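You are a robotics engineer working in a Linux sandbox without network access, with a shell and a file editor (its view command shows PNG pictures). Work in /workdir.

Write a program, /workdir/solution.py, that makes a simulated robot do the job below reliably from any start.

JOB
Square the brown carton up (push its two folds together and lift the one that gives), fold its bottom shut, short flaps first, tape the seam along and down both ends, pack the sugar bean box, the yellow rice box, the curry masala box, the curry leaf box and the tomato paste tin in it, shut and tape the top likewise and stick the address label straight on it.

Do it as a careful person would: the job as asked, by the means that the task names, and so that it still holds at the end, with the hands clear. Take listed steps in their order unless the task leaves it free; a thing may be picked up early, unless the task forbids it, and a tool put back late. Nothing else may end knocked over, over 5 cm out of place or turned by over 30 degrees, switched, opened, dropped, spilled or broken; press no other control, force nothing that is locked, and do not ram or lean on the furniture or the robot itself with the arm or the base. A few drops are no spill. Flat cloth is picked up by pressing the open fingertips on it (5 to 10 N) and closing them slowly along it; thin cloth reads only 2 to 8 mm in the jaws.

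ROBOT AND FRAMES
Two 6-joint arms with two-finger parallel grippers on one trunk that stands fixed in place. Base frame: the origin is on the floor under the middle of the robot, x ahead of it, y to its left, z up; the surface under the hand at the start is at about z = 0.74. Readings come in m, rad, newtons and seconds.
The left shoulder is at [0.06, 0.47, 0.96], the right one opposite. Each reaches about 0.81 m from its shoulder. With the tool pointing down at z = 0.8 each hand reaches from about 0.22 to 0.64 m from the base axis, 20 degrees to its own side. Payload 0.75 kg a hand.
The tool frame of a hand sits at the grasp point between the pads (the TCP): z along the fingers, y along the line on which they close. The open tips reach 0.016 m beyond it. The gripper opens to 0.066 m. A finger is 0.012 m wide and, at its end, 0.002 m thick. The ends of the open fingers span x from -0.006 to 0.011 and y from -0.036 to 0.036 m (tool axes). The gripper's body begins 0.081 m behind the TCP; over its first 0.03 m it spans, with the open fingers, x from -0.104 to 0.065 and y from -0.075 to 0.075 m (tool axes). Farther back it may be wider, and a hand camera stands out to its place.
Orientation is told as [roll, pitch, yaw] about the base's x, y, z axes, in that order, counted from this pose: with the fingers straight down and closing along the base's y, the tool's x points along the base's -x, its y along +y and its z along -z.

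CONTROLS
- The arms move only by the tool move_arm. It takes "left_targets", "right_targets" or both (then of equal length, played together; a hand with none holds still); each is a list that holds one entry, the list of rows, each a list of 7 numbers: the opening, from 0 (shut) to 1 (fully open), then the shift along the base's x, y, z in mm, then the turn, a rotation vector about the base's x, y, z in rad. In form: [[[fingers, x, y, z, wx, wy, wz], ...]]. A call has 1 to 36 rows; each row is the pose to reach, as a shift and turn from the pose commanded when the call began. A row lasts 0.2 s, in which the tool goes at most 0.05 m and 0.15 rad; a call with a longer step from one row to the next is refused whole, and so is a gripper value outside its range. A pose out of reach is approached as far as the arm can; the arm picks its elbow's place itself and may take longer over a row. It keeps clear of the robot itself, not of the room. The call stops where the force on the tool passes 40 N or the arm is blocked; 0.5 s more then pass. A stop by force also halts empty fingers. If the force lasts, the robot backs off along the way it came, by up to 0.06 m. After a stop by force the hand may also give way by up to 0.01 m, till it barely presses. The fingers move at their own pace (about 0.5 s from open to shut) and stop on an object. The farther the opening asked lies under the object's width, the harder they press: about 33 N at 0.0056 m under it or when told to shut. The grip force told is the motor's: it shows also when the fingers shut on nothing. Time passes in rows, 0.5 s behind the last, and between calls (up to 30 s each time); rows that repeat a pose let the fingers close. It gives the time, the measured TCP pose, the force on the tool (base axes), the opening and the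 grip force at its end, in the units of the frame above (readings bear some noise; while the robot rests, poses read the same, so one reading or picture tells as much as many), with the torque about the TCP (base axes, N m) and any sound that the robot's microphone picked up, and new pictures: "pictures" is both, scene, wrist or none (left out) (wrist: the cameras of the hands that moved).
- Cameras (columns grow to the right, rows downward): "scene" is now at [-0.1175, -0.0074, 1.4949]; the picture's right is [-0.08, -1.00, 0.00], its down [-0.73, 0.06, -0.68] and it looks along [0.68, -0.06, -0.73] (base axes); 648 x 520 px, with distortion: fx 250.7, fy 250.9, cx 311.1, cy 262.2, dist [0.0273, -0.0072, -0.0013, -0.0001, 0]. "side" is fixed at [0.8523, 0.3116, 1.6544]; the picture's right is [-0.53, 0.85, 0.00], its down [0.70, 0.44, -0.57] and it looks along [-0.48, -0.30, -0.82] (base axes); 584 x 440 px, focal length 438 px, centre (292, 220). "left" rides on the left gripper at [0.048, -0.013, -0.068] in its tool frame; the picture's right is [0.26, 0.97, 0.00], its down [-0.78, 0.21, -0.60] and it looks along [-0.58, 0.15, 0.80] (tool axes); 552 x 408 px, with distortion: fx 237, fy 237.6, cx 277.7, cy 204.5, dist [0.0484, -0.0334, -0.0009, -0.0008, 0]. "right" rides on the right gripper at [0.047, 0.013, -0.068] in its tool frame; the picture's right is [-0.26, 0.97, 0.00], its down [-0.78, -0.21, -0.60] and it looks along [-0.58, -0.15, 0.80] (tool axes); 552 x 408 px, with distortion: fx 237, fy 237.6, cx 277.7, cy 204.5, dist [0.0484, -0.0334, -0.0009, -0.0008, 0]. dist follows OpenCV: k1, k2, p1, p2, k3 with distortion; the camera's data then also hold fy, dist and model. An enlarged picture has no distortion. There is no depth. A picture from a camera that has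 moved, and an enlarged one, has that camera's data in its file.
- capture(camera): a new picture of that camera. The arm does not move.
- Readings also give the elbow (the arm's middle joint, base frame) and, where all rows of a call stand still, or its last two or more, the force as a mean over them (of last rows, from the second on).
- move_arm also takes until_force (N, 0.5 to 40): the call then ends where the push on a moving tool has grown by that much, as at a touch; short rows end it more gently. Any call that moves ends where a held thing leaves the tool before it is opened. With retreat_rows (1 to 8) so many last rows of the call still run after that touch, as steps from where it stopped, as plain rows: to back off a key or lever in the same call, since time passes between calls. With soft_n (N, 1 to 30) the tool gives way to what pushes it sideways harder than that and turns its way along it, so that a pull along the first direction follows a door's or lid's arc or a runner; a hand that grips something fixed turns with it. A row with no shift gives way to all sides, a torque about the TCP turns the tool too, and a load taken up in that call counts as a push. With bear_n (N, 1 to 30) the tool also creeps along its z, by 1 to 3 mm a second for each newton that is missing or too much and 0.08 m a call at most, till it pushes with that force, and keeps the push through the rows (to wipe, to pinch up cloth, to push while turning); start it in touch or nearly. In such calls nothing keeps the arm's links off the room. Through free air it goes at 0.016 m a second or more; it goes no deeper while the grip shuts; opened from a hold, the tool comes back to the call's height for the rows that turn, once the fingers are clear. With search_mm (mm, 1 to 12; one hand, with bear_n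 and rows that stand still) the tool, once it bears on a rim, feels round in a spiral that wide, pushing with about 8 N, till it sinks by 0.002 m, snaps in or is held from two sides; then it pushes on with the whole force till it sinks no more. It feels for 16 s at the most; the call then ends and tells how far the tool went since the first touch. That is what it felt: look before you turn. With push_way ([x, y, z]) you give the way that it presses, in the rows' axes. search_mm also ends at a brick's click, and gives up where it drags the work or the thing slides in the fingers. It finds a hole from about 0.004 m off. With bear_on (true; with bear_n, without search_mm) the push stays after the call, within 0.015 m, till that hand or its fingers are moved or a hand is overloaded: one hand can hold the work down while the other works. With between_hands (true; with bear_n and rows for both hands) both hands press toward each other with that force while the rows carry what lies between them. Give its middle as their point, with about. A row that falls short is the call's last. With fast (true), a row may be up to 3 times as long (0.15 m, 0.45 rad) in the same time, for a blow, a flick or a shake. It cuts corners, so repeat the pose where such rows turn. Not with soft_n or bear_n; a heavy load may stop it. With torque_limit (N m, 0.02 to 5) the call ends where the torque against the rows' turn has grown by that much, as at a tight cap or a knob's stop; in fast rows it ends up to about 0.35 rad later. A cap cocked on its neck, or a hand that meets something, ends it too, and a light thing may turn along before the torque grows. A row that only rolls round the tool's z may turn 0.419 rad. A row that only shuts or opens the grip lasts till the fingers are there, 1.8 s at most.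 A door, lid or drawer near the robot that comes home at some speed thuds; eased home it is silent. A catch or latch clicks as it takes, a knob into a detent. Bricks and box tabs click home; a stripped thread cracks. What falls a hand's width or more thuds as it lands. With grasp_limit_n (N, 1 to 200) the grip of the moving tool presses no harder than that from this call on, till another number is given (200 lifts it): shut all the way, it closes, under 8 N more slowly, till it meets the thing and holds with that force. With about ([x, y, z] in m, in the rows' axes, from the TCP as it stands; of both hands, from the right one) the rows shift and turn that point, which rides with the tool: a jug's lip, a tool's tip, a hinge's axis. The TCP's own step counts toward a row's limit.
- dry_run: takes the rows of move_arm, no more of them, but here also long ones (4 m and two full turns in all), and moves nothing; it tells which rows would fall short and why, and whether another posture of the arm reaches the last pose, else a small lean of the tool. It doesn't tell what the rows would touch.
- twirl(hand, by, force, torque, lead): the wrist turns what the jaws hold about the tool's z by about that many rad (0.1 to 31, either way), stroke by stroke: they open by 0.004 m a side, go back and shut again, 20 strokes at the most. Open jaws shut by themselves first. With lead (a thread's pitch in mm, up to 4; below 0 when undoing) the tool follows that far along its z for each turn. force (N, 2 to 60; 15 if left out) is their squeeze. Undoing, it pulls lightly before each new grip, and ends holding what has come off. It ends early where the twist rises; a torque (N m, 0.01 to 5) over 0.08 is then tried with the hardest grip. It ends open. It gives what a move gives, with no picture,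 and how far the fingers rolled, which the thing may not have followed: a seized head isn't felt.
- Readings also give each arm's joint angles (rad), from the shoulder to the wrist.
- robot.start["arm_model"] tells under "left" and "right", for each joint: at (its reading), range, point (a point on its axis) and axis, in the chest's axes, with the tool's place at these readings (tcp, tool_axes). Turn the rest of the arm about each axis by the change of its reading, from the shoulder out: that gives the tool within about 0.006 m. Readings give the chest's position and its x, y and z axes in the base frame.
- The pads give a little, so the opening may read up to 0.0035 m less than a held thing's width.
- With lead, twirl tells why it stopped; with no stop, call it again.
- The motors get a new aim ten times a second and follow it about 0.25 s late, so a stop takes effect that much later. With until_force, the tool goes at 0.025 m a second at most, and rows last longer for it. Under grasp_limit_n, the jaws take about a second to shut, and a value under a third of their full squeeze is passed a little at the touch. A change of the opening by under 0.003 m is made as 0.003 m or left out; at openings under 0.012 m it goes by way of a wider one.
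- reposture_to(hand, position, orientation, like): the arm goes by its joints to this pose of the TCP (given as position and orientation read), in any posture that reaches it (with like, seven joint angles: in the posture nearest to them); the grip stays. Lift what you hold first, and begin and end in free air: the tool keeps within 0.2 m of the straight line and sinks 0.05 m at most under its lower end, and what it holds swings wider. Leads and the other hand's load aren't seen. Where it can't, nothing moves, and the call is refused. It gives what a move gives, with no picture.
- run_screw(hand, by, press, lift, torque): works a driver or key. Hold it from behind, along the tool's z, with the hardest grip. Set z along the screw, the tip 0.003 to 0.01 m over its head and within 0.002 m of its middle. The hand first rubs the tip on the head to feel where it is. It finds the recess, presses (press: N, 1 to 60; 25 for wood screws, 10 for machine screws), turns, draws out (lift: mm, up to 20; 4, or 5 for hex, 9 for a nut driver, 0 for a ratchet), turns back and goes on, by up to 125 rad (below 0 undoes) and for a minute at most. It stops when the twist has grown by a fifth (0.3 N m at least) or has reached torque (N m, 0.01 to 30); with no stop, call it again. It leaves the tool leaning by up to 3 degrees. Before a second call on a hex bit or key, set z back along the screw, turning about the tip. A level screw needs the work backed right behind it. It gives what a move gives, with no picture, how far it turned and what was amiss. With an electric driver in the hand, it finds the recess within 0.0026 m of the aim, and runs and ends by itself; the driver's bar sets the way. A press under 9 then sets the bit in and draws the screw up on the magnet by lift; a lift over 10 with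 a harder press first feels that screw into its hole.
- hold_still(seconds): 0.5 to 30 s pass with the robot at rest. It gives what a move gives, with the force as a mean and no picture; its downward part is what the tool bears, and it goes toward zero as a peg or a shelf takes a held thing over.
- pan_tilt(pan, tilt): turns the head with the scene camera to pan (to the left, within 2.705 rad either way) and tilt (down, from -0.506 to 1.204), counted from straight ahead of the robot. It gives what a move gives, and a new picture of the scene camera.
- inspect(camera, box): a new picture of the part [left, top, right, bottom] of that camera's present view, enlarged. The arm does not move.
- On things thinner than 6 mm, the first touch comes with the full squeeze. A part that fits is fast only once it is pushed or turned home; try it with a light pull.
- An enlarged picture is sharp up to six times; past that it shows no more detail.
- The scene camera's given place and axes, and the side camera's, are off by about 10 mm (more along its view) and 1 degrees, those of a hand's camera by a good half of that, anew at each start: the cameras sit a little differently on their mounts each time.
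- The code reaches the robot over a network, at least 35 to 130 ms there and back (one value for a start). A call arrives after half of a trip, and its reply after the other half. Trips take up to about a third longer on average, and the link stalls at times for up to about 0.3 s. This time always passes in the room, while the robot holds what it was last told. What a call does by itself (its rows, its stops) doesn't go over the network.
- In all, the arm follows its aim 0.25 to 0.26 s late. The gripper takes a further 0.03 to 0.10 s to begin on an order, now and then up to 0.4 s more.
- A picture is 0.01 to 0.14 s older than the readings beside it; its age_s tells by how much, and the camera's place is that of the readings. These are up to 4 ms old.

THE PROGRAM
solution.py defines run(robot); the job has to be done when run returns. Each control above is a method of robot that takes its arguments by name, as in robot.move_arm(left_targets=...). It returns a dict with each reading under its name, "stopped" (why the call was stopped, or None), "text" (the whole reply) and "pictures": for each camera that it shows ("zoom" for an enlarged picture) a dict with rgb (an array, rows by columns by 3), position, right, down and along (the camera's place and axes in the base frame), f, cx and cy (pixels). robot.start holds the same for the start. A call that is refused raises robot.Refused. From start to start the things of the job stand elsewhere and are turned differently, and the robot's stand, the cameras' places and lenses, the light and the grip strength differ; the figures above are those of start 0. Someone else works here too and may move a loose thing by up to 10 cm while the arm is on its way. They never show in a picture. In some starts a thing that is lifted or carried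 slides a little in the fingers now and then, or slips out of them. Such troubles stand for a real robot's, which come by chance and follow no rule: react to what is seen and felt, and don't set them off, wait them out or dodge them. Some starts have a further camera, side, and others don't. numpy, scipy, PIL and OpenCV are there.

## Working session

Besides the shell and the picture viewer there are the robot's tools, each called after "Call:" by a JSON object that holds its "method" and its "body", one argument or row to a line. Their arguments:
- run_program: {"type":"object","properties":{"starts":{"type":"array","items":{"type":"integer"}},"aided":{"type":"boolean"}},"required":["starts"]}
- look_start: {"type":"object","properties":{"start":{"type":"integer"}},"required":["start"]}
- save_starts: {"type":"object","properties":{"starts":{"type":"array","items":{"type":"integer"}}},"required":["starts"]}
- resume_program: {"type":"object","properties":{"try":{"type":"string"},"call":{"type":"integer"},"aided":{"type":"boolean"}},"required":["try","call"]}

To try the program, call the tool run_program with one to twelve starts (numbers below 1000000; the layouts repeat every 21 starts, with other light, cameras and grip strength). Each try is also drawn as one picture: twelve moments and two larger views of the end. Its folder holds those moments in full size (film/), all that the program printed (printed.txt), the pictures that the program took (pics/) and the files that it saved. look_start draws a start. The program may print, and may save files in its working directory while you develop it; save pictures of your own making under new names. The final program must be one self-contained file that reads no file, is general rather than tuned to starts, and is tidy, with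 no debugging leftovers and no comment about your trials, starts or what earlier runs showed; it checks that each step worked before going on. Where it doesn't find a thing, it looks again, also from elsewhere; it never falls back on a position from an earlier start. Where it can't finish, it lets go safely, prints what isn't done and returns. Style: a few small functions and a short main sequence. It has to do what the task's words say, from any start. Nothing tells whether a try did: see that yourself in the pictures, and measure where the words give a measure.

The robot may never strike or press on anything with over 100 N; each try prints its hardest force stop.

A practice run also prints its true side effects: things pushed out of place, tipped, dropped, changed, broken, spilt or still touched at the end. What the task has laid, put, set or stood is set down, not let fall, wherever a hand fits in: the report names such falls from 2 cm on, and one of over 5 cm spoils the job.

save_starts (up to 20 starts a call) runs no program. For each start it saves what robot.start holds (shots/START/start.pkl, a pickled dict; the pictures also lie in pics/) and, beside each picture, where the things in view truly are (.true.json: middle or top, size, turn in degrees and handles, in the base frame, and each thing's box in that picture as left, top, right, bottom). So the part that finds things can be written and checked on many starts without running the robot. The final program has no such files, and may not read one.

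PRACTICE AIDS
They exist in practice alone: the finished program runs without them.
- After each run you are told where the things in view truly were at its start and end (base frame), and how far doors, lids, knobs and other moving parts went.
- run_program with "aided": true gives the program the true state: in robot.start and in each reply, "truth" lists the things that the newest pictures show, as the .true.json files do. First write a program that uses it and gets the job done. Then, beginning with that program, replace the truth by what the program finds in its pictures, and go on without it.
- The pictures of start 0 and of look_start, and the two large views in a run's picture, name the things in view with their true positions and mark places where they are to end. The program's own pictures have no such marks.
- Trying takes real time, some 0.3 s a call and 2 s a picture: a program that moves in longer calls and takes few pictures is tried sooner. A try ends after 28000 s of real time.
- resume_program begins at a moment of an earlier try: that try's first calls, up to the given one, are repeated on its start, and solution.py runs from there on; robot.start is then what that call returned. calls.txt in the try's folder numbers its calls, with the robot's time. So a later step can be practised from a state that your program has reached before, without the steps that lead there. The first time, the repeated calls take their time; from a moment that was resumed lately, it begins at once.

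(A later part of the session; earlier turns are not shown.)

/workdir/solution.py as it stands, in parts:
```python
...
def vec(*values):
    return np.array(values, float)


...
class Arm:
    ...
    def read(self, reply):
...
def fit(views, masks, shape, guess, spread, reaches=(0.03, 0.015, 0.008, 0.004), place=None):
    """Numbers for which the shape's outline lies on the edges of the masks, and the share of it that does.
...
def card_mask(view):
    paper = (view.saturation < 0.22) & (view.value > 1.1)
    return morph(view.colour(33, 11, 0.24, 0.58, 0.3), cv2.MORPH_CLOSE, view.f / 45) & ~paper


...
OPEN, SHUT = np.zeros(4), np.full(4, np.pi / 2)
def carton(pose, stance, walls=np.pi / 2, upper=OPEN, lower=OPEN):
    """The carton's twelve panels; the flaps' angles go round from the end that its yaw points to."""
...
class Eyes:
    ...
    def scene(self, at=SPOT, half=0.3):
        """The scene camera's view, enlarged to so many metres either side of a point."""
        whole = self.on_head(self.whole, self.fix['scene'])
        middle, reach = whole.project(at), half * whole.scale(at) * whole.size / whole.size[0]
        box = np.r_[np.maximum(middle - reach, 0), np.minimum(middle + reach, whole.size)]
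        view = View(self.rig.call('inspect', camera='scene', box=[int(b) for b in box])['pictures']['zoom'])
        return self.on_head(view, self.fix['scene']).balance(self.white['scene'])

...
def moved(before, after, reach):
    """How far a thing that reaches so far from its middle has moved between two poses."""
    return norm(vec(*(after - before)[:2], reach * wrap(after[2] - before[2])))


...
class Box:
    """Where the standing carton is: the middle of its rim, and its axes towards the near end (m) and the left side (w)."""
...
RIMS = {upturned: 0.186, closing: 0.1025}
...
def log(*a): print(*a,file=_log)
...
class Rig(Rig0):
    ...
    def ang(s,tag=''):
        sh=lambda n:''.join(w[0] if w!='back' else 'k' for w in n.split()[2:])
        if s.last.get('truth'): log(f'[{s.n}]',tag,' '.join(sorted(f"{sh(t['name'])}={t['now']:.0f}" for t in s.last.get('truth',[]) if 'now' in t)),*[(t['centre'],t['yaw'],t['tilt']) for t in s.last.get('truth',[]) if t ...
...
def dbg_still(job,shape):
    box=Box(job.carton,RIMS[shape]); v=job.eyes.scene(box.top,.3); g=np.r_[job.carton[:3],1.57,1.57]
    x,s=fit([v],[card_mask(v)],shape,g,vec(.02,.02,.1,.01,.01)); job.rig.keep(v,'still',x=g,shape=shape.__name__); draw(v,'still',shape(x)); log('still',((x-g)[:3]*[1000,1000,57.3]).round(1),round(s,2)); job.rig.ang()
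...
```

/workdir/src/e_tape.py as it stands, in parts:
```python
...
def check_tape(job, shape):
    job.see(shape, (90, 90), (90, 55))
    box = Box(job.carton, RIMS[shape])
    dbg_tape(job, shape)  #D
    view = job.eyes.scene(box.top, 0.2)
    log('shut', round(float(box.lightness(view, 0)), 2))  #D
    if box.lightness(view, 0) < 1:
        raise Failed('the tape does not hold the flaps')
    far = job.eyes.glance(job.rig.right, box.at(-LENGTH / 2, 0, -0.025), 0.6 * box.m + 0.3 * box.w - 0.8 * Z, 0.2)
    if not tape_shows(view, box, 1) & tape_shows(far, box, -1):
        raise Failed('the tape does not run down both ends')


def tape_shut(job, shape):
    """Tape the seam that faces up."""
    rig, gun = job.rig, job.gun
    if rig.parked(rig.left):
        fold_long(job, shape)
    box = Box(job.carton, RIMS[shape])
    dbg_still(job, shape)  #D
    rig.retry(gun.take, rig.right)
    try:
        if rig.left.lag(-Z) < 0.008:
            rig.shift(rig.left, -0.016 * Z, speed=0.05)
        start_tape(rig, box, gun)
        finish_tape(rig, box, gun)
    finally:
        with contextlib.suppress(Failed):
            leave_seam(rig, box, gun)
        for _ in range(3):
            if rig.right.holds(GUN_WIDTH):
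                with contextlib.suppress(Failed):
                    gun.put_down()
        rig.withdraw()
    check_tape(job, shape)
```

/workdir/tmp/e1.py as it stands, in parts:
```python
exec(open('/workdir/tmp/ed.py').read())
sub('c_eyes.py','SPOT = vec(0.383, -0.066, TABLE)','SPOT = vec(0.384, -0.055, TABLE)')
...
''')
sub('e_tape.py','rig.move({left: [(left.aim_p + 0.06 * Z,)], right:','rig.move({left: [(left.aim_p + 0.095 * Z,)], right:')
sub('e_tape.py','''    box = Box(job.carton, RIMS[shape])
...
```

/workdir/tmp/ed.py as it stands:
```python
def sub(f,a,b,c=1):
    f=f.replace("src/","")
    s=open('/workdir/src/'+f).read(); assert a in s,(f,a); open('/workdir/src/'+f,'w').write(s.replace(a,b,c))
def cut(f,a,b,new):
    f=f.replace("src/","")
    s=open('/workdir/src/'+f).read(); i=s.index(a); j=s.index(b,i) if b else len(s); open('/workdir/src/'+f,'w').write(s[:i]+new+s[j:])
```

```bash
cd /workdir && python3 - <<'EOF'
exec(open('tmp/ed.py').read())
sub('e_tape.py','''def tape_shut(job, shape):
''','''def see_held(job, shape):
    """Where the carton stands while the left hand holds it shut, since the hand may have shoved it."""
    view = job.eyes.scene(Box(job.carton, RIMS[shape]).top, 0.3)
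    seen, support = fit([view], [card_mask(view)], shape, np.r_[job.carton[:3], SHUT[:2]], vec(0.02, 0.02, 0.1, 0.01, 0.01))
    log('held', ((seen - job.carton)[:3] * [1000, 1000, 57.3]).round(1), round(support, 2)); job.rig.ang()  #D
    if support > 0.3 and moved(job.carton[:3], seen[:3], 0.12) > 0.009:
        job.carton = seen
    return Box(job.carton, RIMS[shape])


def tape_shut(job, shape):
''')
sub('e_tape.py','''    box = Box(job.carton, RIMS[shape])
    dbg_still(job, shape)  #D
''','''    box = see_held(job, shape)
''')
EOF
./final.sh && python3 names.py; grep -n "dbg\|log(\|DBG\|#D" solution.py
```

```text
2154 solution.py
unused ['run']
unused methods []
longest 144
```

Call:
{"method": "run_program", "body": {
  "starts": [98,99,102,103,104,105,106,107,108,109,110,111]
}}

```text
start 98: the program ran to its end; ended at 955 s after 561 calls; force stops 0; side effects: none; picture: runs/095_start98/film.png
truly, at the start (base frame, m): brown carton middle [0.426, 0.108, 0.742], turned -92.0 degrees; sugar bean box middle [0.353, 0.316, 0.761], turned 13.0 degrees; brown carton inside top [0.381, 0.109, 0.828], turned -92.0 degrees; yellow rice box middle [0.361, 0.445, 0.761], turned 88.0 degrees; curry masala box middle [0.631, 0.117, 0.755], turned -144.0 degrees; curry leaf box middle [0.463, 0.392, 0.754], turned 88.0 degrees; tomato paste tin middle [0.258, -0.256, 0.759], turned -29.0 degrees; address label middle [0.563, 0.413, 0.815], turned -73.0 degrees; brown carton back bottom flap middle [0.328, -0.059, 0.752], turned to 0.0 degrees (shut 90.0, open 0.0); brown carton front bottom flap middle [0.332, 0.11, 0.742], turned to 0.0 degrees (shut 90.0, open 0.0); brown carton left bottom flap middle [0.337, 0.145, 0.749], turned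 to 0.0 degrees (shut 90.0, open 0.0); brown carton back wall middle [0.421, -0.062, 0.752], turned to 178.0 degrees (shut 90.0, open 0.0); brown carton left wall middle [0.427, 0.143, 0.749], turned to 2.0 degrees (shut 90.0, open 0.0); brown carton back top flap middle [0.515, -0.064, 0.752], turned to 0.0 degrees (shut 90.0, open 0.0); label feeder middle [0.588, 0.42, 0.777], turned -73.0 degrees; brown carton front top flap middle [0.52, 0.105, 0.742], turned to 0.0 degrees (shut 90.0, open 0.0)
truly, at the end (base frame, m): brown carton middle [0.355, -0.113, 0.792], turned 159.0 degrees; sugar bean box middle [0.312, -0.006, 0.768], turned 71.0 degrees; brown carton inside top [0.386, -0.032, 0.748], turned 159.0 degrees; yellow rice box middle [0.383, -0.034, 0.764], turned 69.0 degrees; curry masala box middle [0.31, -0.007, 0.804], turned 72.0 degrees; curry leaf box middle [0.39, -0.009, 0.799], turned 71.0 degrees; tomato paste tin middle [0.361, -0.076, 0.804], turned 41.0 degrees; address label middle [0.392, 0.009, 0.845], turned -110.0 degrees; red tape gun middle [0.52, -0.307, 0.769], turned 15.0 degrees; label feeder middle [0.588, 0.42, 0.777], turned -73.0 degrees; brown carton front top flap middle [0.37, -0.073, 0.843], turned to 90.1 degrees (shut 90.0, open 0.0); brown carton left top flap middle [0.456, -0.061, 0.839], turned to 90.0 degrees (shut 90.0, open 0.0)
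truly, parts that move: brown carton back bottom flap turns from 90 (shut) to 0 (open) degrees: 0 at the start, -1.5 to 90.3 on the way, 90 at the end; brown carton front bottom flap turns from 90 (shut) to 0 (open) degrees: 0 at the start, -0.9 to 90.2 on the way, 90 at the end; brown carton left bottom flap turns from 90 (shut) to 0 (open) degrees: 0 at the start, -0.4 to 149.5 on the way, 89.7 at the end; brown carton back wall turns from 90 (shut) to 0 (open) degrees: 178 at the start, 45 to 178 on the way, 92.1 at the end; brown carton left wall turns from 90 (shut) to 0 (open) degrees: 2 at the start, 2 to 135 on the way, 87.9 at the end; brown carton back top flap turns from 90 (shut) to 0 (open) degrees: 0 at the start, -63.6 to 90.3 on the way, 90.3 at the end; brown carton front top flap turns from 90 (shut) to 0 (open) degrees: 0 at the start, -63.8 to 90.3 on the way, 90.1 at the end; brown carton left top flap turns from 90 (shut) to 0 (open) degrees: 0 at the start, 0 to 149.1 on the way, 90 at the end
The carton is packed, taped and labelled.

start 99: the program ran to its end; ended at 545 s after 332 calls; force stops 0; side effects: none; picture: runs/095_start99/film.png
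truly, at the start (base frame, m): brown carton middle [0.5, -0.039, 0.742], turned -83.0 degrees; sugar bean box middle [0.371, 0.172, 0.761], turned 0.0 degrees; brown carton inside top [0.455, -0.044, 0.828], turned -83.0 degrees; yellow rice box middle [0.377, 0.255, 0.761], turned 5.0 degrees; curry masala box middle [0.526, 0.137, 0.755], turned 1.0 degrees; curry leaf box middle [0.51, 0.327, 0.754], turned 44.0 degrees; tomato paste tin middle [0.352, -0.362, 0.759], turned -66.0 degrees; address label middle [0.7, 0.152, 0.815], turned -80.0 degrees; brown carton left bottom flap middle [0.406, -0.015, 0.749], turned to 0.0 degrees (shut 90.0, open 0.0); brown carton front bottom flap middle [0.406, -0.05, 0.742], turned to 0.0 degrees (shut 90.0, open 0.0); brown carton left wall middle [0.495, -0.004, 0.749], turned to 2.0 degrees (shut 90.0, open 0.0); brown carton back bottom flap middle [0.427, -0.219, 0.752], turned to 0.0 degrees (shut 90.0, open 0.0); brown carton left top flap middle [0.585, 0.007, 0.749], turned to 0.0 degrees (shut 90.0, open 0.0); label feeder middle [0.725, 0.157, 0.777], turned -80.0 degrees; brown carton right bottom flap middle [0.435, -0.253, 0.745], turned to -0.0 degrees (shut 90.0, open 0.0); brown carton back wall middle [0.52, -0.208, 0.752], turned to 178.0 degrees (shut 90.0, open 0.0)
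truly, at the end (base frame, m): brown carton middle [0.363, -0.115, 0.792], turned 158.0 degrees; sugar bean box middle [0.371, 0.172, 0.761], turned 0.0 degrees; brown carton inside top [0.395, -0.035, 0.748], turned 158.0 degrees; yellow rice box middle [0.377, 0.255, 0.761], turned 5.0 degrees; curry masala box middle [0.527, 0.215, 0.755], turned 1.0 degrees; curry leaf box middle [0.51, 0.327, 0.754], turned 44.0 degrees; tomato paste tin middle [0.352, -0.362, 0.759], turned -66.0 degrees; address label middle [0.7, 0.152, 0.815], turned -80.0 degrees; brown carton front top flap middle [0.354, -0.138, 0.878], turned to -35.0 degrees (shut 90.0, open 0.0); brown carton back top flap middle [0.431, 0.07, 0.879], turned to -33.7 degrees (shut 90.0, open 0.0); red tape gun middle [0.589, -0.404, 0.769], turned 11.0 degrees; brown carton left top flap middle [0.505, -0.079, 0.882], turned to 0.0 degrees (shut 90.0, open 0.0); brown carton right top flap middle [0.28, 0.012, 0.882], turned to 0.2 degrees (shut 90.0, open 0.0)
truly, parts that move: brown carton left bottom flap turns from 90 (shut) to 0 (open) degrees: 0 at the start, -0.1 to 153 on the way, 89.9 at the end; brown carton front bottom flap turns from 90 (shut) to 0 (open) degrees: 0 at the start, -1.1 to 90.3 on the way, 90.2 at the end; brown carton left wall turns from 90 (shut) to 0 (open) degrees: 2 at the start, 2 to 135 on the way, 87.8 at the end; brown carton back bottom flap turns from 90 (shut) to 0 (open) degrees: 0 at the start, -1.5 to 90.3 on the way, 90.2 at the end; brown carton left top flap turns from 90 (shut) to 0 (open) degrees: 0 at the start, 0 to 0 on the way, 0 at the end; brown carton right bottom flap turns from 90 (shut) to 0 (open) degrees: -0 at the start, -0.8 to 147.4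 on the way, 90 at the end; brown carton back wall turns from 90 (shut) to 0 (open) degrees: 178 at the start, 45 to 178 on the way, 92.2 at the end; brown carton right wall turns from 90 (shut) to 0 (open) degrees: 2 at the start, 2 to 135 on the way, 87.8 at the end
Stopped: there is no room to grip the sugar bean box. Not done: packing the goods, shutting the top, taping the top, sticking the label on, putting the tape gun back

start 102: the program ran to its end; ended at 1074 s after 627 calls; force stops 0; side effects: none; picture: runs/095_start102/film.png
truly, at the start (base frame, m): brown carton middle [0.44, 0.067, 0.742], turned -79.0 degrees; sugar bean box middle [0.268, 0.264, 0.761], turned -16.0 degrees; brown carton inside top [0.396, 0.059, 0.828], turned -79.0 degrees; yellow rice box middle [0.428, 0.407, 0.761], turned -84.0 degrees; curry masala box middle [0.433, 0.28, 0.755], turned -14.0 degrees; curry leaf box middle [0.323, 0.384, 0.754], turned 66.0 degrees; tomato paste tin middle [0.246, -0.311, 0.759], turned -86.0 degrees; address label middle [0.666, 0.172, 0.815], turned -82.0 degrees; brown carton back bottom flap middle [0.381, -0.118, 0.752], turned to 0.0 degrees (shut 90.0, open 0.0); brown carton back wall middle [0.473, -0.099, 0.752], turned to 178.0 degrees (shut 90.0, open 0.0); brown carton front bottom flap middle [0.348, 0.049, 0.742], turned to 0.0 degrees (shut 90.0, open 0.0); brown carton left bottom flap middle [0.345, 0.084, 0.749], turned to 0.0 degrees (shut 90.0, open 0.0); brown carton left wall middle [0.433, 0.102, 0.749], turned to 2.0 degrees (shut 90.0, open 0.0); brown carton back top flap middle [0.565, -0.081, 0.752], turned to 0.0 degrees (shut 90.0, open 0.0); brown carton front top flap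 middle [0.532, 0.086, 0.742], turned to 0.0 degrees (shut 90.0, open 0.0); brown carton left top flap middle [0.521, 0.119, 0.749], turned to 0.0 degrees (shut 90.0, open 0.0)
truly, at the end (base frame, m): brown carton middle [0.359, -0.115, 0.792], turned 158.0 degrees; sugar bean box middle [0.322, -0.008, 0.768], turned -110.0 degrees; brown carton inside top [0.392, -0.035, 0.748], turned 158.0 degrees; yellow rice box middle [0.39, -0.041, 0.765], turned -112.0 degrees; curry masala box middle [0.321, -0.007, 0.804], turned -110.0 degrees; curry leaf box middle [0.392, -0.007, 0.8], turned -112.0 degrees; tomato paste tin middle [0.366, -0.078, 0.804], turned -18.0 degrees; address label middle [0.666, 0.172, 0.815], turned -82.0 degrees; red tape gun middle [0.49, -0.292, 0.769], turned 21.0 degrees; brown carton front top flap middle [0.375, -0.075, 0.843], turned to 90.1 degrees (shut 90.0, open 0.0); brown carton left top flap middle [0.461, -0.064, 0.839], turned to 90.8 degrees (shut 90.0, open 0.0)
truly, parts that move: brown carton back bottom flap turns from 90 (shut) to 0 (open) degrees: 0 at the start, -1.5 to 90.3 on the way, 90 at the end; brown carton back wall turns from 90 (shut) to 0 (open) degrees: 178 at the start, 45 to 178 on the way, 92 at the end; brown carton front bottom flap turns from 90 (shut) to 0 (open) degrees: 0 at the start, -1.3 to 90.2 on the way, 90 at the end; brown carton left bottom flap turns from 90 (shut) to 0 (open) degrees: 0 at the start, -3.5 to 147.1 on the way, 89.7 at the end; brown carton left wall turns from 90 (shut) to 0 (open) degrees: 2 at the start, 2 to 135 on the way, 88 at the end; brown carton back top flap turns from 90 (shut) to 0 (open) degrees: 0 at the start, -61.2 to 90.3 on the way, 90.3 at the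 end; brown carton front top flap turns from 90 (shut) to 0 (open) degrees: 0 at the start, -61.6 to 90.3 on the way, 90.1 at the end; brown carton left top flap turns from 90 (shut) to 0 (open) degrees: 0 at the start, 0 to 150.6 on the way, 90.8 at the end
Stopped: the tape did not take hold. Not done: taping the top, sticking the label on, putting the tape gun back

start 103: the program ran to its end; ended at 977 s after 571 calls; force stops 0; side effects: none; picture: runs/095_start103/film.png
truly, at the start (base frame, m): brown carton middle [0.432, 0.092, 0.742], turned -94.0 degrees; sugar bean box middle [0.329, 0.267, 0.761], turned -9.0 degrees; brown carton inside top [0.387, 0.095, 0.828], turned -94.0 degrees; yellow rice box middle [0.358, 0.428, 0.761], turned -88.0 degrees; curry masala box middle [0.663, 0.2, 0.755], turned 85.0 degrees; curry leaf box middle [0.545, 0.343, 0.754], turned 129.0 degrees; tomato paste tin middle [0.309, -0.321, 0.759], turned -118.0 degrees; address label middle [0.646, 0.345, 0.815], turned -92.0 degrees; brown carton back bottom flap middle [0.326, -0.071, 0.752], turned to 0.0 degrees (shut 90.0, open 0.0); brown carton back wall middle [0.42, -0.077, 0.752], turned to 178.0 degrees (shut 90.0, open 0.0); brown carton front bottom flap middle [0.338, 0.098, 0.742], turned to 0.0 degrees (shut 90.0, open 0.0); brown carton left bottom flap middle [0.344, 0.133, 0.749], turned to 0.0 degrees (shut 90.0, open 0.0); brown carton left wall middle [0.434, 0.127, 0.749], turned to 2.0 degrees (shut 90.0, open 0.0); brown carton back top flap middle [0.514, -0.084, 0.752], turned to 0.0 degrees (shut 90.0, open 0.0); label feeder middle [0.672, 0.344, 0.777], turned -92.0 degrees; brown carton front top flap middle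 [0.525, 0.086, 0.742], turned to 0.0 degrees (shut 90.0, open 0.0)
truly, at the end (base frame, m): brown carton middle [0.355, -0.118, 0.792], turned 156.0 degrees; sugar bean box middle [0.316, -0.008, 0.768], turned -112.0 degrees; brown carton inside top [0.389, -0.038, 0.748], turned 156.0 degrees; yellow rice box middle [0.384, -0.04, 0.764], turned -114.0 degrees; curry masala box middle [0.316, -0.011, 0.804], turned 69.0 degrees; curry leaf box middle [0.395, 0.0, 0.799], turned -116.0 degrees; tomato paste tin middle [0.362, -0.079, 0.804], turned -51.0 degrees; address label middle [0.398, 0.002, 0.845], turned -114.0 degrees; brown carton front top flap middle [0.372, -0.078, 0.843], turned to 90.2 degrees (shut 90.0, open 0.0); red tape gun middle [0.644, -0.381, 0.769], turned 113.0 degrees; brown carton left top flap middle [0.458, -0.07, 0.837], turned to 93.0 degrees (shut 90.0, open 0.0); label feeder middle [0.672, 0.344, 0.777], turned -92.0 degrees
truly, parts that move: brown carton back bottom flap turns from 90 (shut) to 0 (open) degrees: 0 at the start, -1.4 to 90.3 on the way, 90 at the end; brown carton back wall turns from 90 (shut) to 0 (open) degrees: 178 at the start, 45 to 178 on the way, 92.2 at the end; brown carton front bottom flap turns from 90 (shut) to 0 (open) degrees: 0 at the start, -1.5 to 90.3 on the way, 90 at the end; brown carton left bottom flap turns from 90 (shut) to 0 (open) degrees: 0 at the start, -0.9 to 147.1 on the way, 89.7 at the end; brown carton left wall turns from 90 (shut) to 0 (open) degrees: 2 at the start, 2 to 135 on the way, 87.8 at the end; brown carton back top flap turns from 90 (shut) to 0 (open) degrees: 0 at the start, -63 to 90.3 on the way, 90.3 at the end; brown carton front top flap turns from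 90 (shut) to 0 (open) degrees: 0 at the start, -63.3 to 90.4 on the way, 90.2 at the end; brown carton left top flap turns from 90 (shut) to 0 (open) degrees: 0 at the start, 0 to 154 on the way, 93 at the end
Stopped: the fingers missed what they were to grip. Not done: putting the tape gun back

start 104: the program ran to its end; ended at 1010 s after 574 calls; force stops 1, the hardest at 40 N; side effects: none; picture: runs/095_start104/film.png
truly, at the start (base frame, m): brown carton middle [0.365, -0.007, 0.742], turned -83.0 degrees; sugar bean box middle [0.324, 0.228, 0.761], turned 110.0 degrees; brown carton inside top [0.32, -0.012, 0.828], turned -83.0 degrees; yellow rice box middle [0.522, 0.298, 0.761], turned 51.0 degrees; curry masala box middle [0.564, 0.018, 0.755], turned 120.0 degrees; curry leaf box middle [0.356, 0.368, 0.754], turned -154.0 degrees; tomato paste tin middle [0.353, -0.373, 0.759], turned -107.0 degrees; address label middle [0.688, 0.274, 0.815], turned -118.0 degrees; brown carton front bottom flap middle [0.271, -0.018, 0.742], turned to 0.0 degrees (shut 90.0, open 0.0); brown carton left bottom flap middle [0.271, 0.018, 0.749], turned to 0.0 degrees (shut 90.0, open 0.0); brown carton back bottom flap middle [0.291, -0.187, 0.752], turned to 0.0 degrees (shut 90.0, open 0.0); brown carton left wall middle [0.361, 0.028, 0.749], turned to 2.0 degrees (shut 90.0, open 0.0); brown carton back wall middle [0.384, -0.176, 0.752], turned to 178.0 degrees (shut 90.0, open 0.0); brown carton right bottom flap middle [0.299, -0.221, 0.745], turned to -0.0 degrees (shut 90.0, open 0.0); brown carton right wall middle [0.388, -0.211, 0.745], turned to 2.0 degrees (shut 90.0, open 0.0); brown carton front top flap middle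 [0.458, 0.004, 0.742], turned to 0.0 degrees (shut 90.0, open 0.0)
truly, at the end (base frame, m): brown carton middle [0.356, -0.114, 0.792], turned 159.0 degrees; sugar bean box middle [0.314, -0.007, 0.768], turned 71.0 degrees; brown carton inside top [0.387, -0.033, 0.748], turned 159.0 degrees; yellow rice box middle [0.384, -0.038, 0.764], turned 69.0 degrees; curry masala box middle [0.313, -0.008, 0.804], turned 72.0 degrees; curry leaf box middle [0.387, -0.007, 0.799], turned 69.0 degrees; tomato paste tin middle [0.36, -0.076, 0.804], turned -37.0 degrees; address label middle [0.393, 0.007, 0.845], turned -110.0 degrees; red tape gun middle [0.449, -0.405, 0.769], turned 30.0 degrees; brown carton front top flap middle [0.371, -0.073, 0.843], turned to 90.1 degrees (shut 90.0, open 0.0); brown carton left top flap middle [0.457, -0.06, 0.839], turned to 90.0 degrees (shut 90.0, open 0.0)
truly, parts that move: brown carton front bottom flap turns from 90 (shut) to 0 (open) degrees: 0 at the start, -1.3 to 90.3 on the way, 90 at the end; brown carton left bottom flap turns from 90 (shut) to 0 (open) degrees: 0 at the start, -0.7 to 150.5 on the way, 89.7 at the end; brown carton back bottom flap turns from 90 (shut) to 0 (open) degrees: 0 at the start, -1.5 to 90.3 on the way, 90 at the end; brown carton left wall turns from 90 (shut) to 0 (open) degrees: 2 at the start, 2 to 93.7 on the way, 87.8 at the end; brown carton back wall turns from 90 (shut) to 0 (open) degrees: 178 at the start, 45 to 178 on the way, 92.2 at the end; brown carton right bottom flap turns from 90 (shut) to 0 (open) degrees: -0 at the start, -1.8 to 152.5 on the way, 89.7 at the end; brown carton right wall turns from 90 (shut) to 0 (open) degrees: 2 at the start, 2 to 135 on the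 way, 87.8 at the end; brown carton front top flap turns from 90 (shut) to 0 (open) degrees: 0 at the start, -62.8 to 90.3 on the way, 90.1 at the end
The carton is packed, taped and labelled.

start 105: the program ran to its end; ended at 1142 s after 658 calls; force stops 3, the hardest at 48 N; side effects: none; picture: runs/095_start105/film.png
truly, at the start (base frame, m): brown carton middle [0.35, -0.03, 0.742], turned -81.0 degrees; sugar bean box middle [0.329, 0.158, 0.761], turned 20.0 degrees; brown carton inside top [0.306, -0.037, 0.828], turned -81.0 degrees; yellow rice box middle [0.282, 0.334, 0.761], turned -127.0 degrees; curry masala box middle [0.521, 0.071, 0.755], turned 15.0 degrees; curry leaf box middle [0.45, 0.199, 0.754], turned -3.0 degrees; tomato paste tin middle [0.252, -0.398, 0.759], turned -117.0 degrees; address label middle [0.581, 0.265, 0.815], turned -123.0 degrees; label feeder middle [0.603, 0.251, 0.777], turned -123.0 degrees; brown carton left top flap middle [0.433, 0.02, 0.749], turned to 0.0 degrees (shut 90.0, open 0.0); brown carton left wall middle [0.344, 0.005, 0.749], turned to 2.0 degrees (shut 90.0, open 0.0); brown carton left bottom flap middle [0.255, -0.01, 0.749], turned to 0.0 degrees (shut 90.0, open 0.0); brown carton front bottom flap middle [0.257, -0.045, 0.742], turned to 0.0 degrees (shut 90.0, open 0.0); brown carton front top flap middle [0.442, -0.014, 0.742], turned to 0.0 degrees (shut 90.0, open 0.0); brown carton back bottom flap middle [0.285, -0.213, 0.752], turned to 0.0 degrees (shut 90.0, open 0.0); brown carton back wall middle [0.378, -0.197, 0.752], turned to 178.0 degrees (shut 90.0, open 0.0)
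truly, at the end (base frame, m): brown carton middle [0.353, -0.119, 0.792], turned 157.0 degrees; sugar bean box middle [0.313, -0.007, 0.768], turned 66.0 degrees; yellow rice box middle [0.38, -0.039, 0.764], turned -113.0 degrees; curry masala box middle [0.311, -0.012, 0.804], turned -110.0 degrees; curry leaf box middle [0.387, -0.012, 0.799], turned 67.0 degrees; tomato paste tin middle [0.358, -0.079, 0.804], turned -49.0 degrees; address label middle [0.581, 0.265, 0.815], turned -123.0 degrees; red tape gun middle [0.437, -0.391, 0.769], turned 19.0 degrees; brown carton front top flap middle [0.37, -0.079, 0.843], turned to 89.8 degrees (shut 90.0, open 0.0); label feeder middle [0.603, 0.251, 0.777], turned -123.0 degrees; brown carton left top flap middle [0.456, -0.069, 0.837], turned to 92.7 degrees (shut 90.0, open 0.0)
truly, parts that move: brown carton left top flap turns from 90 (shut) to 0 (open) degrees: 0 at the start, 0 to 153.5 on the way, 92.7 at the end; brown carton left wall turns from 90 (shut) to 0 (open) degrees: 2 at the start, 2 to 135 on the way, 87.9 at the end; brown carton left bottom flap turns from 90 (shut) to 0 (open) degrees: 0 at the start, -2.7 to 145.8 on the way, 89.7 at the end; brown carton front bottom flap turns from 90 (shut) to 0 (open) degrees: 0 at the start, -1.4 to 90.3 on the way, 90 at the end; brown carton front top flap turns from 90 (shut) to 0 (open) degrees: 0 at the start, -64.2 to 90.3 on the way, 89.8 at the end; brown carton back bottom flap turns from 90 (shut) to 0 (open) degrees: 0 at the start, -1.5 to 90.4 on the way, 90 at the end; brown carton back wall turns from 90 (shut) to 0 (open) degrees: 178 at the start, 45 to 178 on the way, 92.1 at the end; brown carton back top flap turns from 90 (shut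) to 0 (open) degrees: 0 at the start, -63 to 90.3 on the way, 90.3 at the end
Stopped: the roller did not get over the edge. Not done: taping the top, sticking the label on, putting the tape gun back

start 106: the program ran to its end; ended at 980 s after 563 calls; force stops 0; side effects: none; picture: runs/095_start106/film.png
truly, at the start (base frame, m): brown carton middle [0.426, 0.125, 0.742], turned -90.0 degrees; sugar bean box middle [0.341, 0.315, 0.761], turned 0.0 degrees; brown carton inside top [0.381, 0.125, 0.828], turned -90.0 degrees; yellow rice box middle [0.427, 0.456, 0.761], turned -118.0 degrees; curry masala box middle [0.52, 0.301, 0.755], turned -105.0 degrees; curry leaf box middle [0.601, 0.196, 0.754], turned -74.0 degrees; tomato paste tin middle [0.321, -0.235, 0.759], turned -90.0 degrees; address label middle [0.641, 0.35, 0.815], turned -90.0 degrees; brown carton back bottom flap middle [0.332, -0.045, 0.752], turned to 0.0 degrees (shut 90.0, open 0.0); brown carton back wall middle [0.426, -0.045, 0.752], turned to 178.0 degrees (shut 90.0, open 0.0); brown carton front bottom flap middle [0.332, 0.125, 0.742], turned to 0.0 degrees (shut 90.0, open 0.0); brown carton left bottom flap middle [0.336, 0.16, 0.749], turned to 0.0 degrees (shut 90.0, open 0.0); brown carton left wall middle [0.426, 0.16, 0.749], turned to 2.0 degrees (shut 90.0, open 0.0); brown carton back top flap middle [0.52, -0.045, 0.752], turned to 0.0 degrees (shut 90.0, open 0.0); brown carton front top flap middle [0.52, 0.125, 0.742], turned to 0.0 degrees (shut 90.0, open 0.0); brown carton left top flap middle [0.516, 0.16, 0.749], turned to 0.0 degrees (shut 90.0, open 0.0)
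truly, at the end (base frame, m): brown carton middle [0.357, -0.109, 0.792], turned 157.0 degrees; sugar bean box middle [0.323, 0.0, 0.768], turned 68.0 degrees; brown carton inside top [0.391, -0.03, 0.748], turned 157.0 degrees; yellow rice box middle [0.391, -0.034, 0.764], turned -113.0 degrees; curry masala box middle [0.317, 0.0, 0.804], turned 70.0 degrees; curry leaf box middle [0.391, -0.002, 0.799], turned 68.0 degrees; tomato paste tin middle [0.364, -0.073, 0.804], turned 160.0 degrees; address label middle [0.397, 0.012, 0.845], turned -112.0 degrees; red tape gun middle [0.475, -0.28, 0.769], turned 9.0 degrees; brown carton front top flap middle [0.374, -0.07, 0.843], turned to 90.1 degrees (shut 90.0, open 0.0); brown carton left top flap middle [0.46, -0.06, 0.839], turned to 90.0 degrees (shut 90.0, open 0.0); label feeder middle [0.667, 0.35, 0.777], turned -90.0 degrees
truly, parts that move: brown carton back bottom flap turns from 90 (shut) to 0 (open) degrees: 0 at the start, -1.5 to 90.3 on the way, 90 at the end; brown carton back wall turns from 90 (shut) to 0 (open) degrees: 178 at the start, 45 to 178 on the way, 92.1 at the end; brown carton front bottom flap turns from 90 (shut) to 0 (open) degrees: 0 at the start, -1.4 to 90.3 on the way, 90 at the end; brown carton left bottom flap turns from 90 (shut) to 0 (open) degrees: 0 at the start, -1.9 to 145.4 on the way, 89.7 at the end; brown carton left wall turns from 90 (shut) to 0 (open) degrees: 2 at the start, 2 to 135 on the way, 87.9 at the end; brown carton back top flap turns from 90 (shut) to 0 (open) degrees: 0 at the start, -64.2 to 90.3 on the way, 90.3 at the end; brown carton front top flap turns from 90 (shut) to 0 (open) degrees: 0 at the start, -63.3 to 90.3 on the way, 90.1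 at the end; brown carton left top flap turns from 90 (shut) to 0 (open) degrees: 0 at the start, 0 to 148.4 on the way, 90 at the end
The carton is packed, taped and labelled.

start 107: the program ran to its end; ended at 1006 s after 587 calls; force stops 0; side effects: none; picture: runs/095_start107/film.png
truly, at the start (base frame, m): brown carton middle [0.361, -0.011, 0.742], turned -81.0 degrees; sugar bean box middle [0.286, 0.218, 0.761], turned 17.0 degrees; brown carton inside top [0.317, -0.018, 0.828], turned -81.0 degrees; yellow rice box middle [0.464, 0.317, 0.761], turned -90.0 degrees; curry masala box middle [0.504, 0.194, 0.755], turned -90.0 degrees; curry leaf box middle [0.293, 0.375, 0.754], turned 109.0 degrees; tomato paste tin middle [0.293, -0.354, 0.759], turned -59.0 degrees; address label middle [0.635, 0.08, 0.815], turned -104.0 degrees; brown carton left bottom flap middle [0.266, 0.009, 0.749], turned to 0.0 degrees (shut 90.0, open 0.0); brown carton front bottom flap middle [0.268, -0.027, 0.742], turned to 0.0 degrees (shut 90.0, open 0.0); brown carton back bottom flap middle [0.296, -0.194, 0.752], turned to 0.0 degrees (shut 90.0, open 0.0); brown carton left wall middle [0.355, 0.024, 0.749], turned to 2.0 degrees (shut 90.0, open 0.0); brown carton back wall middle [0.389, -0.179, 0.752], turned to 178.0 degrees (shut 90.0, open 0.0); brown carton left top flap middle [0.444, 0.038, 0.749], turned to 0.0 degrees (shut 90.0, open 0.0); brown carton front top flap middle [0.453, 0.004, 0.742], turned to 0.0 degrees (shut 90.0, open 0.0); brown carton back top flap middle [0.481, -0.163, 0.752], turned to 0.0 degrees (shut 90.0, open 0.0)
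truly, at the end (base frame, m): brown carton middle [0.358, -0.117, 0.792], turned 158.0 degrees; sugar bean box middle [0.318, -0.009, 0.768], turned 69.0 degrees; brown carton inside top [0.39, -0.036, 0.748], turned 158.0 degrees; yellow rice box middle [0.388, -0.042, 0.764], turned -111.0 degrees; curry masala box middle [0.316, -0.013, 0.804], turned -112.0 degrees; curry leaf box middle [0.393, -0.009, 0.799], turned -111.0 degrees; tomato paste tin middle [0.362, -0.078, 0.804], turned 10.0 degrees; address label middle [0.399, 0.003, 0.845], turned -111.0 degrees; red tape gun middle [0.386, -0.472, 0.769], turned -9.0 degrees; brown carton front top flap middle [0.374, -0.077, 0.843], turned to 90.1 degrees (shut 90.0, open 0.0); leaflet middle [0.676, -0.334, 0.873], turned -86.0 degrees; brown carton left top flap middle [0.46, -0.066, 0.839], turned to 90.0 degrees (shut 90.0, open 0.0)
truly, parts that move: brown carton left bottom flap turns from 90 (shut) to 0 (open) degrees: 0 at the start, -2.4 to 152.7 on the way, 89.7 at the end; brown carton front bottom flap turns from 90 (shut) to 0 (open) degrees: 0 at the start, -0.8 to 90.1 on the way, 90 at the end; brown carton back bottom flap turns from 90 (shut) to 0 (open) degrees: 0 at the start, -1.5 to 90.3 on the way, 90 at the end; brown carton left wall turns from 90 (shut) to 0 (open) degrees: 2 at the start, 2 to 135 on the way, 88.2 at the end; brown carton back wall turns from 90 (shut) to 0 (open) degrees: 178 at the start, 45 to 178 on the way, 91.8 at the end; brown carton left top flap turns from 90 (shut) to 0 (open) degrees: 0 at the start, 0 to 144.8 on the way, 90 at the end; brown carton front top flap turns from 90 (shut) to 0 (open) degrees: 0 at the start, -63.1 to 90.3 on the way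, 90.1 at the end; brown carton back top flap turns from 90 (shut) to 0 (open) degrees: 0 at the start, -63.2 to 90.3 on the way, 90.3 at the end
The carton is packed, taped and labelled.

start 108: the program ran to its end; ended at 1058 s after 588 calls; force stops 1, the hardest at 40 N; side effects: none; picture: runs/095_start108/film.png
truly, at the start (base frame, m): brown carton middle [0.309, 0.06, 0.742], turned -85.0 degrees; sugar bean box middle [0.284, 0.253, 0.761], turned 0.0 degrees; brown carton inside top [0.264, 0.055, 0.828], turned -85.0 degrees; yellow rice box middle [0.277, 0.369, 0.761], turned 44.0 degrees; curry masala box middle [0.401, 0.408, 0.755], turned 135.0 degrees; curry leaf box middle [0.447, 0.259, 0.754], turned 104.0 degrees; tomato paste tin middle [0.264, -0.303, 0.759], turned -68.0 degrees; address label middle [0.615, 0.319, 0.815], turned -59.0 degrees; brown carton back wall middle [0.324, -0.11, 0.752], turned to 178.0 degrees (shut 90.0, open 0.0); brown carton back top flap middle [0.418, -0.101, 0.752], turned to 0.0 degrees (shut 90.0, open 0.0); brown carton front top flap middle [0.402, 0.068, 0.742], turned to 0.0 degrees (shut 90.0, open 0.0); brown carton left wall middle [0.305, 0.094, 0.749], turned to 2.0 degrees (shut 90.0, open 0.0); brown carton left top flap middle [0.395, 0.103, 0.749], turned to 0.0 degrees (shut 90.0, open 0.0); brown carton back bottom flap middle [0.231, -0.118, 0.752], turned to 0.0 degrees (shut 90.0, open 0.0); brown carton front bottom flap middle [0.215, 0.051, 0.742], turned to 0.0 degrees (shut 90.0, open 0.0); brown carton left bottom flap middle [0.216, 0.086, 0.749], turned to 0.0 degrees (shut 90.0, open 0.0)
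truly, at the end (base frame, m): brown carton middle [0.358, -0.111, 0.792], turned 157.0 degrees; sugar bean box middle [0.323, -0.003, 0.768], turned 71.0 degrees; brown carton inside top [0.392, -0.032, 0.748], turned 157.0 degrees; yellow rice box middle [0.393, -0.035, 0.764], turned 67.0 degrees; curry masala box middle [0.32, -0.003, 0.804], turned 69.0 degrees; curry leaf box middle [0.39, -0.008, 0.799], turned -112.0 degrees; tomato paste tin middle [0.366, -0.071, 0.804], turned 2.0 degrees; address label middle [0.4, 0.011, 0.845], turned -113.0 degrees; red tape gun middle [0.493, -0.323, 0.769], turned 10.0 degrees; brown carton front top flap middle [0.375, -0.072, 0.843], turned to 90.0 degrees (shut 90.0, open 0.0); label feeder middle [0.637, 0.332, 0.777], turned -59.0 degrees; brown carton left top flap middle [0.461, -0.062, 0.839], turned to 90.0 degrees (shut 90.0, open 0.0)
truly, parts that move: brown carton back wall turns from 90 (shut) to 0 (open) degrees: 178 at the start, 45 to 178 on the way, 92.2 at the end; brown carton back top flap turns from 90 (shut) to 0 (open) degrees: 0 at the start, -60.7 to 90.3 on the way, 90.3 at the end; brown carton front top flap turns from 90 (shut) to 0 (open) degrees: 0 at the start, -62.2 to 90.3 on the way, 90 at the end; brown carton left wall turns from 90 (shut) to 0 (open) degrees: 2 at the start, 2 to 135 on the way, 87.8 at the end; brown carton left top flap turns from 90 (shut) to 0 (open) degrees: 0 at the start, 0 to 147 on the way, 90 at the end; brown carton back bottom flap turns from 90 (shut) to 0 (open) degrees: 0 at the start, -1.3 to 90.4 on the way, 90 at the end; brown carton front bottom flap turns from 90 (shut) to 0 (open) degrees: 0 at the start, -0.8 to 90.3 on the way, 90 at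 the end; brown carton left bottom flap turns from 90 (shut) to 0 (open) degrees: 0 at the start, -2.2 to 142.4 on the way, 89.7 at the end
The carton is packed, taped and labelled.

start 109: the program ran to its end; ended at 174 s after 160 calls; force stops 0; side effects: none; picture: runs/095_start109/film.png
truly, at the start (base frame, m): brown carton middle [0.34, -0.025, 0.742], turned -70.0 degrees; sugar bean box middle [0.268, 0.277, 0.761], turned 145.0 degrees; brown carton inside top [0.298, -0.04, 0.828], turned -70.0 degrees; yellow rice box middle [0.376, 0.425, 0.761], turned -30.0 degrees; curry masala box middle [0.588, 0.07, 0.755], turned 70.0 degrees; curry leaf box middle [0.427, 0.285, 0.754], turned -133.0 degrees; tomato paste tin middle [0.271, -0.335, 0.759], turned -90.0 degrees; address label middle [0.56, 0.312, 0.815], turned -76.0 degrees; brown carton left wall middle [0.328, 0.008, 0.749], turned to 2.0 degrees (shut 90.0, open 0.0); brown carton left top flap middle [0.412, 0.039, 0.749], turned to 0.0 degrees (shut 90.0, open 0.0); brown carton left bottom flap middle [0.243, -0.022, 0.749], turned to 0.0 degrees (shut 90.0, open 0.0); brown carton front top flap middle [0.428, 0.007, 0.742], turned to 0.0 degrees (shut 90.0, open 0.0); brown carton front bottom flap middle [0.251, -0.056, 0.742], turned to 0.0 degrees (shut 90.0, open 0.0); label feeder middle [0.586, 0.318, 0.777], turned -76.0 degrees; brown carton back wall middle [0.397, -0.185, 0.752], turned to 178.0 degrees (shut 90.0, open 0.0); brown carton back top flap middle [0.485, -0.153, 0.752], turned to 0.0 degrees (shut 90.0, open 0.0)
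truly, at the end (base frame, m): brown carton middle [0.338, -0.019, 0.742], turned -68.0 degrees; sugar bean box middle [0.268, 0.277, 0.761], turned 145.0 degrees; brown carton inside top [0.297, -0.036, 0.828], turned -68.0 degrees; yellow rice box middle [0.376, 0.425, 0.761], turned -30.0 degrees; curry masala box middle [0.588, 0.07, 0.755], turned 70.0 degrees; curry leaf box middle [0.427, 0.285, 0.754], turned -133.0 degrees; tomato paste tin middle [0.271, -0.335, 0.759], turned -90.0 degrees; address label middle [0.56, 0.312, 0.815], turned -76.0 degrees; red tape gun middle [0.37, -0.44, 0.769], turned 6.0 degrees; brown carton right bottom flap middle [0.331, -0.243, 0.745], turned to -0.0 degrees (shut 90.0, open 0.0); brown carton back bottom flap middle [0.314, -0.212, 0.752], turned to 0.0 degrees (shut 90.0, open 0.0); brown carton right wall middle [0.414, -0.21, 0.745], turned to 2.0 degrees (shut 90.0, open 0.0); brown carton back wall middle [0.401, -0.177, 0.752], turned to 178.0 degrees (shut 90.0, open 0.0); label feeder middle [0.586, 0.318, 0.777], turned -76.0 degrees; brown carton right top flap middle [0.498, -0.176, 0.745], turned to -0.0 degrees (shut 90.0, open 0.0); brown carton back top flap middle [0.488, -0.142, 0.752], turned to 0.0 degrees (shut 90.0, open 0.0)
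truly, parts that move: brown carton left wall turns from 90 (shut) to 0 (open) degrees: 2 at the start, 2 to 2 on the way, 2 at the end; brown carton left top flap turns from 90 (shut) to 0 (open) degrees: 0 at the start, 0 to 0 on the way, 0 at the end; brown carton left bottom flap turns from 90 (shut) to 0 (open) degrees: 0 at the start, 0 to 0 on the way, 0 at the end; brown carton front top flap turns from 90 (shut) to 0 (open) degrees: 0 at the start, 0 to 0 on the way, 0 at the end; brown carton front bottom flap turns from 90 (shut) to 0 (open) degrees: 0 at the start, 0 to 0 on the way, 0 at the end; brown carton back wall turns from 90 (shut) to 0 (open) degrees: 178 at the start, 178 to 178 on the way, 178 at the end; brown carton back top flap turns from 90 (shut) to 0 (open) degrees: 0 at the start, 0 to 0 on the way, 0 at the end; brown carton back bottom flap turns from 90 (shut) to 0 (open) degrees: 0 at the start, 0 to 0 on the way, 0 at the end
Stopped: the left hand cannot reach [0.28 0.04 0.84]. Not done: squaring the carton up, standing it up, turning it to the working place, folding the short bottom flaps, shutting and taping the bottom, clearing the tape gun away, tipping the carton on end, setting it upright, packing the goods, shutting the top, taping the top, sticking the label on, putting the tape gun back

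start 110: the program ran to its end; ended at 970 s after 553 calls; force stops 1, the hardest at 40 N; side effects: none; picture: runs/095_start110/film.png
truly, at the start (base frame, m): brown carton middle [0.451, 0.085, 0.742], turned -81.0 degrees; sugar bean box middle [0.434, 0.272, 0.761], turned -175.0 degrees; brown carton inside top [0.407, 0.078, 0.828], turned -81.0 degrees; yellow rice box middle [0.271, 0.239, 0.761], turned -56.0 degrees; curry masala box middle [0.317, 0.415, 0.755], turned 169.0 degrees; curry leaf box middle [0.436, 0.432, 0.754], turned 42.0 degrees; tomato paste tin middle [0.244, -0.338, 0.759], turned -107.0 degrees; address label middle [0.675, 0.171, 0.815], turned -126.0 degrees; brown carton back bottom flap middle [0.384, -0.097, 0.752], turned to 0.0 degrees (shut 90.0, open 0.0); brown carton right bottom flap middle [0.393, -0.131, 0.745], turned to -0.0 degrees (shut 90.0, open 0.0); brown carton back wall middle [0.477, -0.083, 0.752], turned to 178.0 degrees (shut 90.0, open 0.0); brown carton front bottom flap middle [0.358, 0.071, 0.742], turned to 0.0 degrees (shut 90.0, open 0.0); brown carton left bottom flap middle [0.357, 0.106, 0.749], turned to 0.0 degrees (shut 90.0, open 0.0); brown carton right wall middle [0.482, -0.118, 0.745], turned to 2.0 degrees (shut 90.0, open 0.0); brown carton left wall middle [0.446, 0.12, 0.749], turned to 2.0 degrees (shut 90.0, open 0.0); brown carton back top flap middle [0.569, -0.069, 0.752], turned to 0.0 degrees (shut 90.0, open 0.0)
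truly, at the end (base frame, m): brown carton middle [0.359, -0.114, 0.792], turned 157.0 degrees; sugar bean box middle [0.327, -0.005, 0.768], turned -111.0 degrees; brown carton inside top [0.393, -0.035, 0.748], turned 157.0 degrees; yellow rice box middle [0.397, -0.038, 0.764], turned -111.0 degrees; curry masala box middle [0.319, -0.006, 0.804], turned 71.0 degrees; curry leaf box middle [0.395, -0.007, 0.799], turned -111.0 degrees; tomato paste tin middle [0.368, -0.075, 0.804], turned -38.0 degrees; address label middle [0.403, 0.006, 0.845], turned -113.0 degrees; red tape gun middle [0.433, -0.394, 0.769], turned 25.0 degrees; brown carton front top flap middle [0.376, -0.075, 0.843], turned to 90.1 degrees (shut 90.0, open 0.0); brown carton left top flap middle [0.462, -0.066, 0.839], turned to 90.0 degrees (shut 90.0, open 0.0)
truly, parts that move: brown carton back bottom flap turns from 90 (shut) to 0 (open) degrees: 0 at the start, -1.5 to 90.3 on the way, 90 at the end; brown carton right bottom flap turns from 90 (shut) to 0 (open) degrees: -0 at the start, -1.2 to 151.5 on the way, 89.7 at the end; brown carton back wall turns from 90 (shut) to 0 (open) degrees: 178 at the start, 45 to 178 on the way, 92.1 at the end; brown carton front bottom flap turns from 90 (shut) to 0 (open) degrees: 0 at the start, -0.9 to 90.3 on the way, 90 at the end; brown carton left bottom flap turns from 90 (shut) to 0 (open) degrees: 0 at the start, -1.3 to 145.9 on the way, 89.7 at the end; brown carton right wall turns from 90 (shut) to 0 (open) degrees: 2 at the start, 2 to 135 on the way, 87.9 at the end; brown carton left wall turns from 90 (shut) to 0 (open) degrees: 2 at the start, 2 to 95.3 on the way, 87.9 at the end; brown carton back top flap turns from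 90 (shut) to 0 (open) degrees: 0 at the start, -62 to 90.3 on the way, 90.3 at the end
The carton is packed, taped and labelled.

start 111: the program ran to its end; ended at 950 s after 538 calls; force stops 0; side effects: none; picture: runs/095_start111/film.png
truly, at the start (base frame, m): brown carton middle [0.37, -0.054, 0.742], turned -84.0 degrees; sugar bean box middle [0.46, 0.331, 0.761], turned -103.0 degrees; brown carton inside top [0.325, -0.058, 0.828], turned -84.0 degrees; yellow rice box middle [0.296, 0.207, 0.761], turned -29.0 degrees; curry masala box middle [0.44, 0.176, 0.755], turned 24.0 degrees; curry leaf box middle [0.283, 0.305, 0.754], turned -5.0 degrees; tomato paste tin middle [0.26, -0.394, 0.759], turned -61.0 degrees; address label middle [0.645, 0.067, 0.815], turned -51.0 degrees; brown carton left wall middle [0.366, -0.019, 0.749], turned to 2.0 degrees (shut 90.0, open 0.0); brown carton front bottom flap middle [0.276, -0.063, 0.742], turned to 0.0 degrees (shut 90.0, open 0.0); brown carton left bottom flap middle [0.277, -0.028, 0.749], turned to 0.0 degrees (shut 90.0, open 0.0); brown carton back wall middle [0.386, -0.223, 0.752], turned to 178.0 degrees (shut 90.0, open 0.0); brown carton back bottom flap middle [0.293, -0.232, 0.752], turned to 0.0 degrees (shut 90.0, open 0.0); brown carton front top flap middle [0.463, -0.045, 0.742], turned to 0.0 degrees (shut 90.0, open 0.0); brown carton left top flap middle [0.456, -0.01, 0.749], turned to 0.0 degrees (shut 90.0, open 0.0); brown carton back top flap middle [0.479, -0.214, 0.752], turned to 0.0 degrees (shut 90.0, open 0.0)
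truly, at the end (base frame, m): brown carton middle [0.351, -0.11, 0.792], turned 159.0 degrees; sugar bean box middle [0.319, -0.011, 0.768], turned -109.0 degrees; brown carton inside top [0.382, -0.029, 0.748], turned 159.0 degrees; yellow rice box middle [0.388, -0.035, 0.764], turned -111.0 degrees; curry masala box middle [0.316, -0.005, 0.804], turned 68.0 degrees; curry leaf box middle [0.386, -0.003, 0.799], turned 69.0 degrees; tomato paste tin middle [0.359, -0.073, 0.804], turned 9.0 degrees; address label middle [0.395, 0.011, 0.845], turned -108.0 degrees; red tape gun middle [0.496, -0.443, 0.769], turned 34.0 degrees; brown carton front top flap middle [0.366, -0.07, 0.843], turned to 90.1 degrees (shut 90.0, open 0.0); brown carton left top flap middle [0.458, -0.057, 0.839], turned to 90.0 degrees (shut 90.0, open 0.0)
truly, parts that move: brown carton left wall turns from 90 (shut) to 0 (open) degrees: 2 at the start, 2 to 95.7 on the way, 91.7 at the end; brown carton front bottom flap turns from 90 (shut) to 0 (open) degrees: 0 at the start, -1 to 90.2 on the way, 90 at the end; brown carton left bottom flap turns from 90 (shut) to 0 (open) degrees: 0 at the start, -1.3 to 137.4 on the way, 89.7 at the end; brown carton back wall turns from 90 (shut) to 0 (open) degrees: 178 at the start, 45 to 178 on the way, 88.3 at the end; brown carton back bottom flap turns from 90 (shut) to 0 (open) degrees: 0 at the start, -1.4 to 90.3 on the way, 90 at the end; brown carton front top flap turns from 90 (shut) to 0 (open) degrees: 0 at the start, -63.5 to 90.6 on the way, 90.1 at the end; brown carton left top flap turns from 90 (shut) to 0 (open) degrees: 0 at the start, 0 to 148.9 on the way, 90 at the end; brown carton back top flap turns from 90 (shut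) to 0 (open) degrees: 0 at the start, -63.1 to 90.3 on the way, 90.3 at the end
The carton is packed, taped and labelled.
```

```bash
cd /workdir && cp solution.py tmp/solution_095.py && for n in 102 103 105; do echo == $n; ls runs/095_start$n/pics | grep png | tail -32 | tr '\n' ' '; echo; done; ls runs/095_start103; python3 mont.py 095_start103 'film/*.png' 4 400
```

```text
== 102
406_zoom.png 407_zoom.png 411_left.png 426_zoom.png 427_zoom.png 431_left.png 442_zoom.png 443_zoom.png 447_left.png 464_zoom.png 465_zoom.png 469_right.png 486_zoom.png 521_zoom.png 522_zoom.png 527_zoom.png 535_zoom.png 539_zoom.png 564_zoom.png 578_zoom.png 583_zoom.png 584_zoom.png 589_zoom.png 597_zoom.png 601_zoom.png 625_zoom.png 639_zoom.png 644_zoom.png 645_zoom.png 650_zoom.png 656_zoom.png 659_zoom.png 
== 103
332_zoom.png 336_left.png 353_zoom.png 354_zoom.png 358_left.png 377_zoom.png 378_zoom.png 383_left.png 398_zoom.png 399_zoom.png 403_left.png 420_zoom.png 421_zoom.png 425_right.png 443_zoom.png 478_zoom.png 479_zoom.png 484_zoom.png 491_zoom.png 495_zoom.png 536_zoom.png 537_zoom.png 539_right.png 541_zoom.png 542_zoom.png 544_left.png 563_right.png 581_zoom.png 582_zoom.png 583_zoom.png 598_zoom.png 612_zoom.png 
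== 105
430_zoom.png 431_zoom.png 435_left.png 452_zoom.png 453_zoom.png 457_left.png 472_zoom.png 473_zoom.png 477_left.png 492_zoom.png 493_zoom.png 497_right.png 514_zoom.png 549_zoom.png 550_zoom.png 555_zoom.png 563_zoom.png 566_zoom.png 593_zoom.png 607_zoom.png 612_zoom.png 613_zoom.png 618_zoom.png 626_zoom.png 630_zoom.png 656_zoom.png 670_zoom.png 675_zoom.png 676_zoom.png 681_zoom.png 689_zoom.png 693_zoom.png 
calls.txt
film
film.png
pics
printed.txt
solution.py
/workdir/runs/095_start103 12
```

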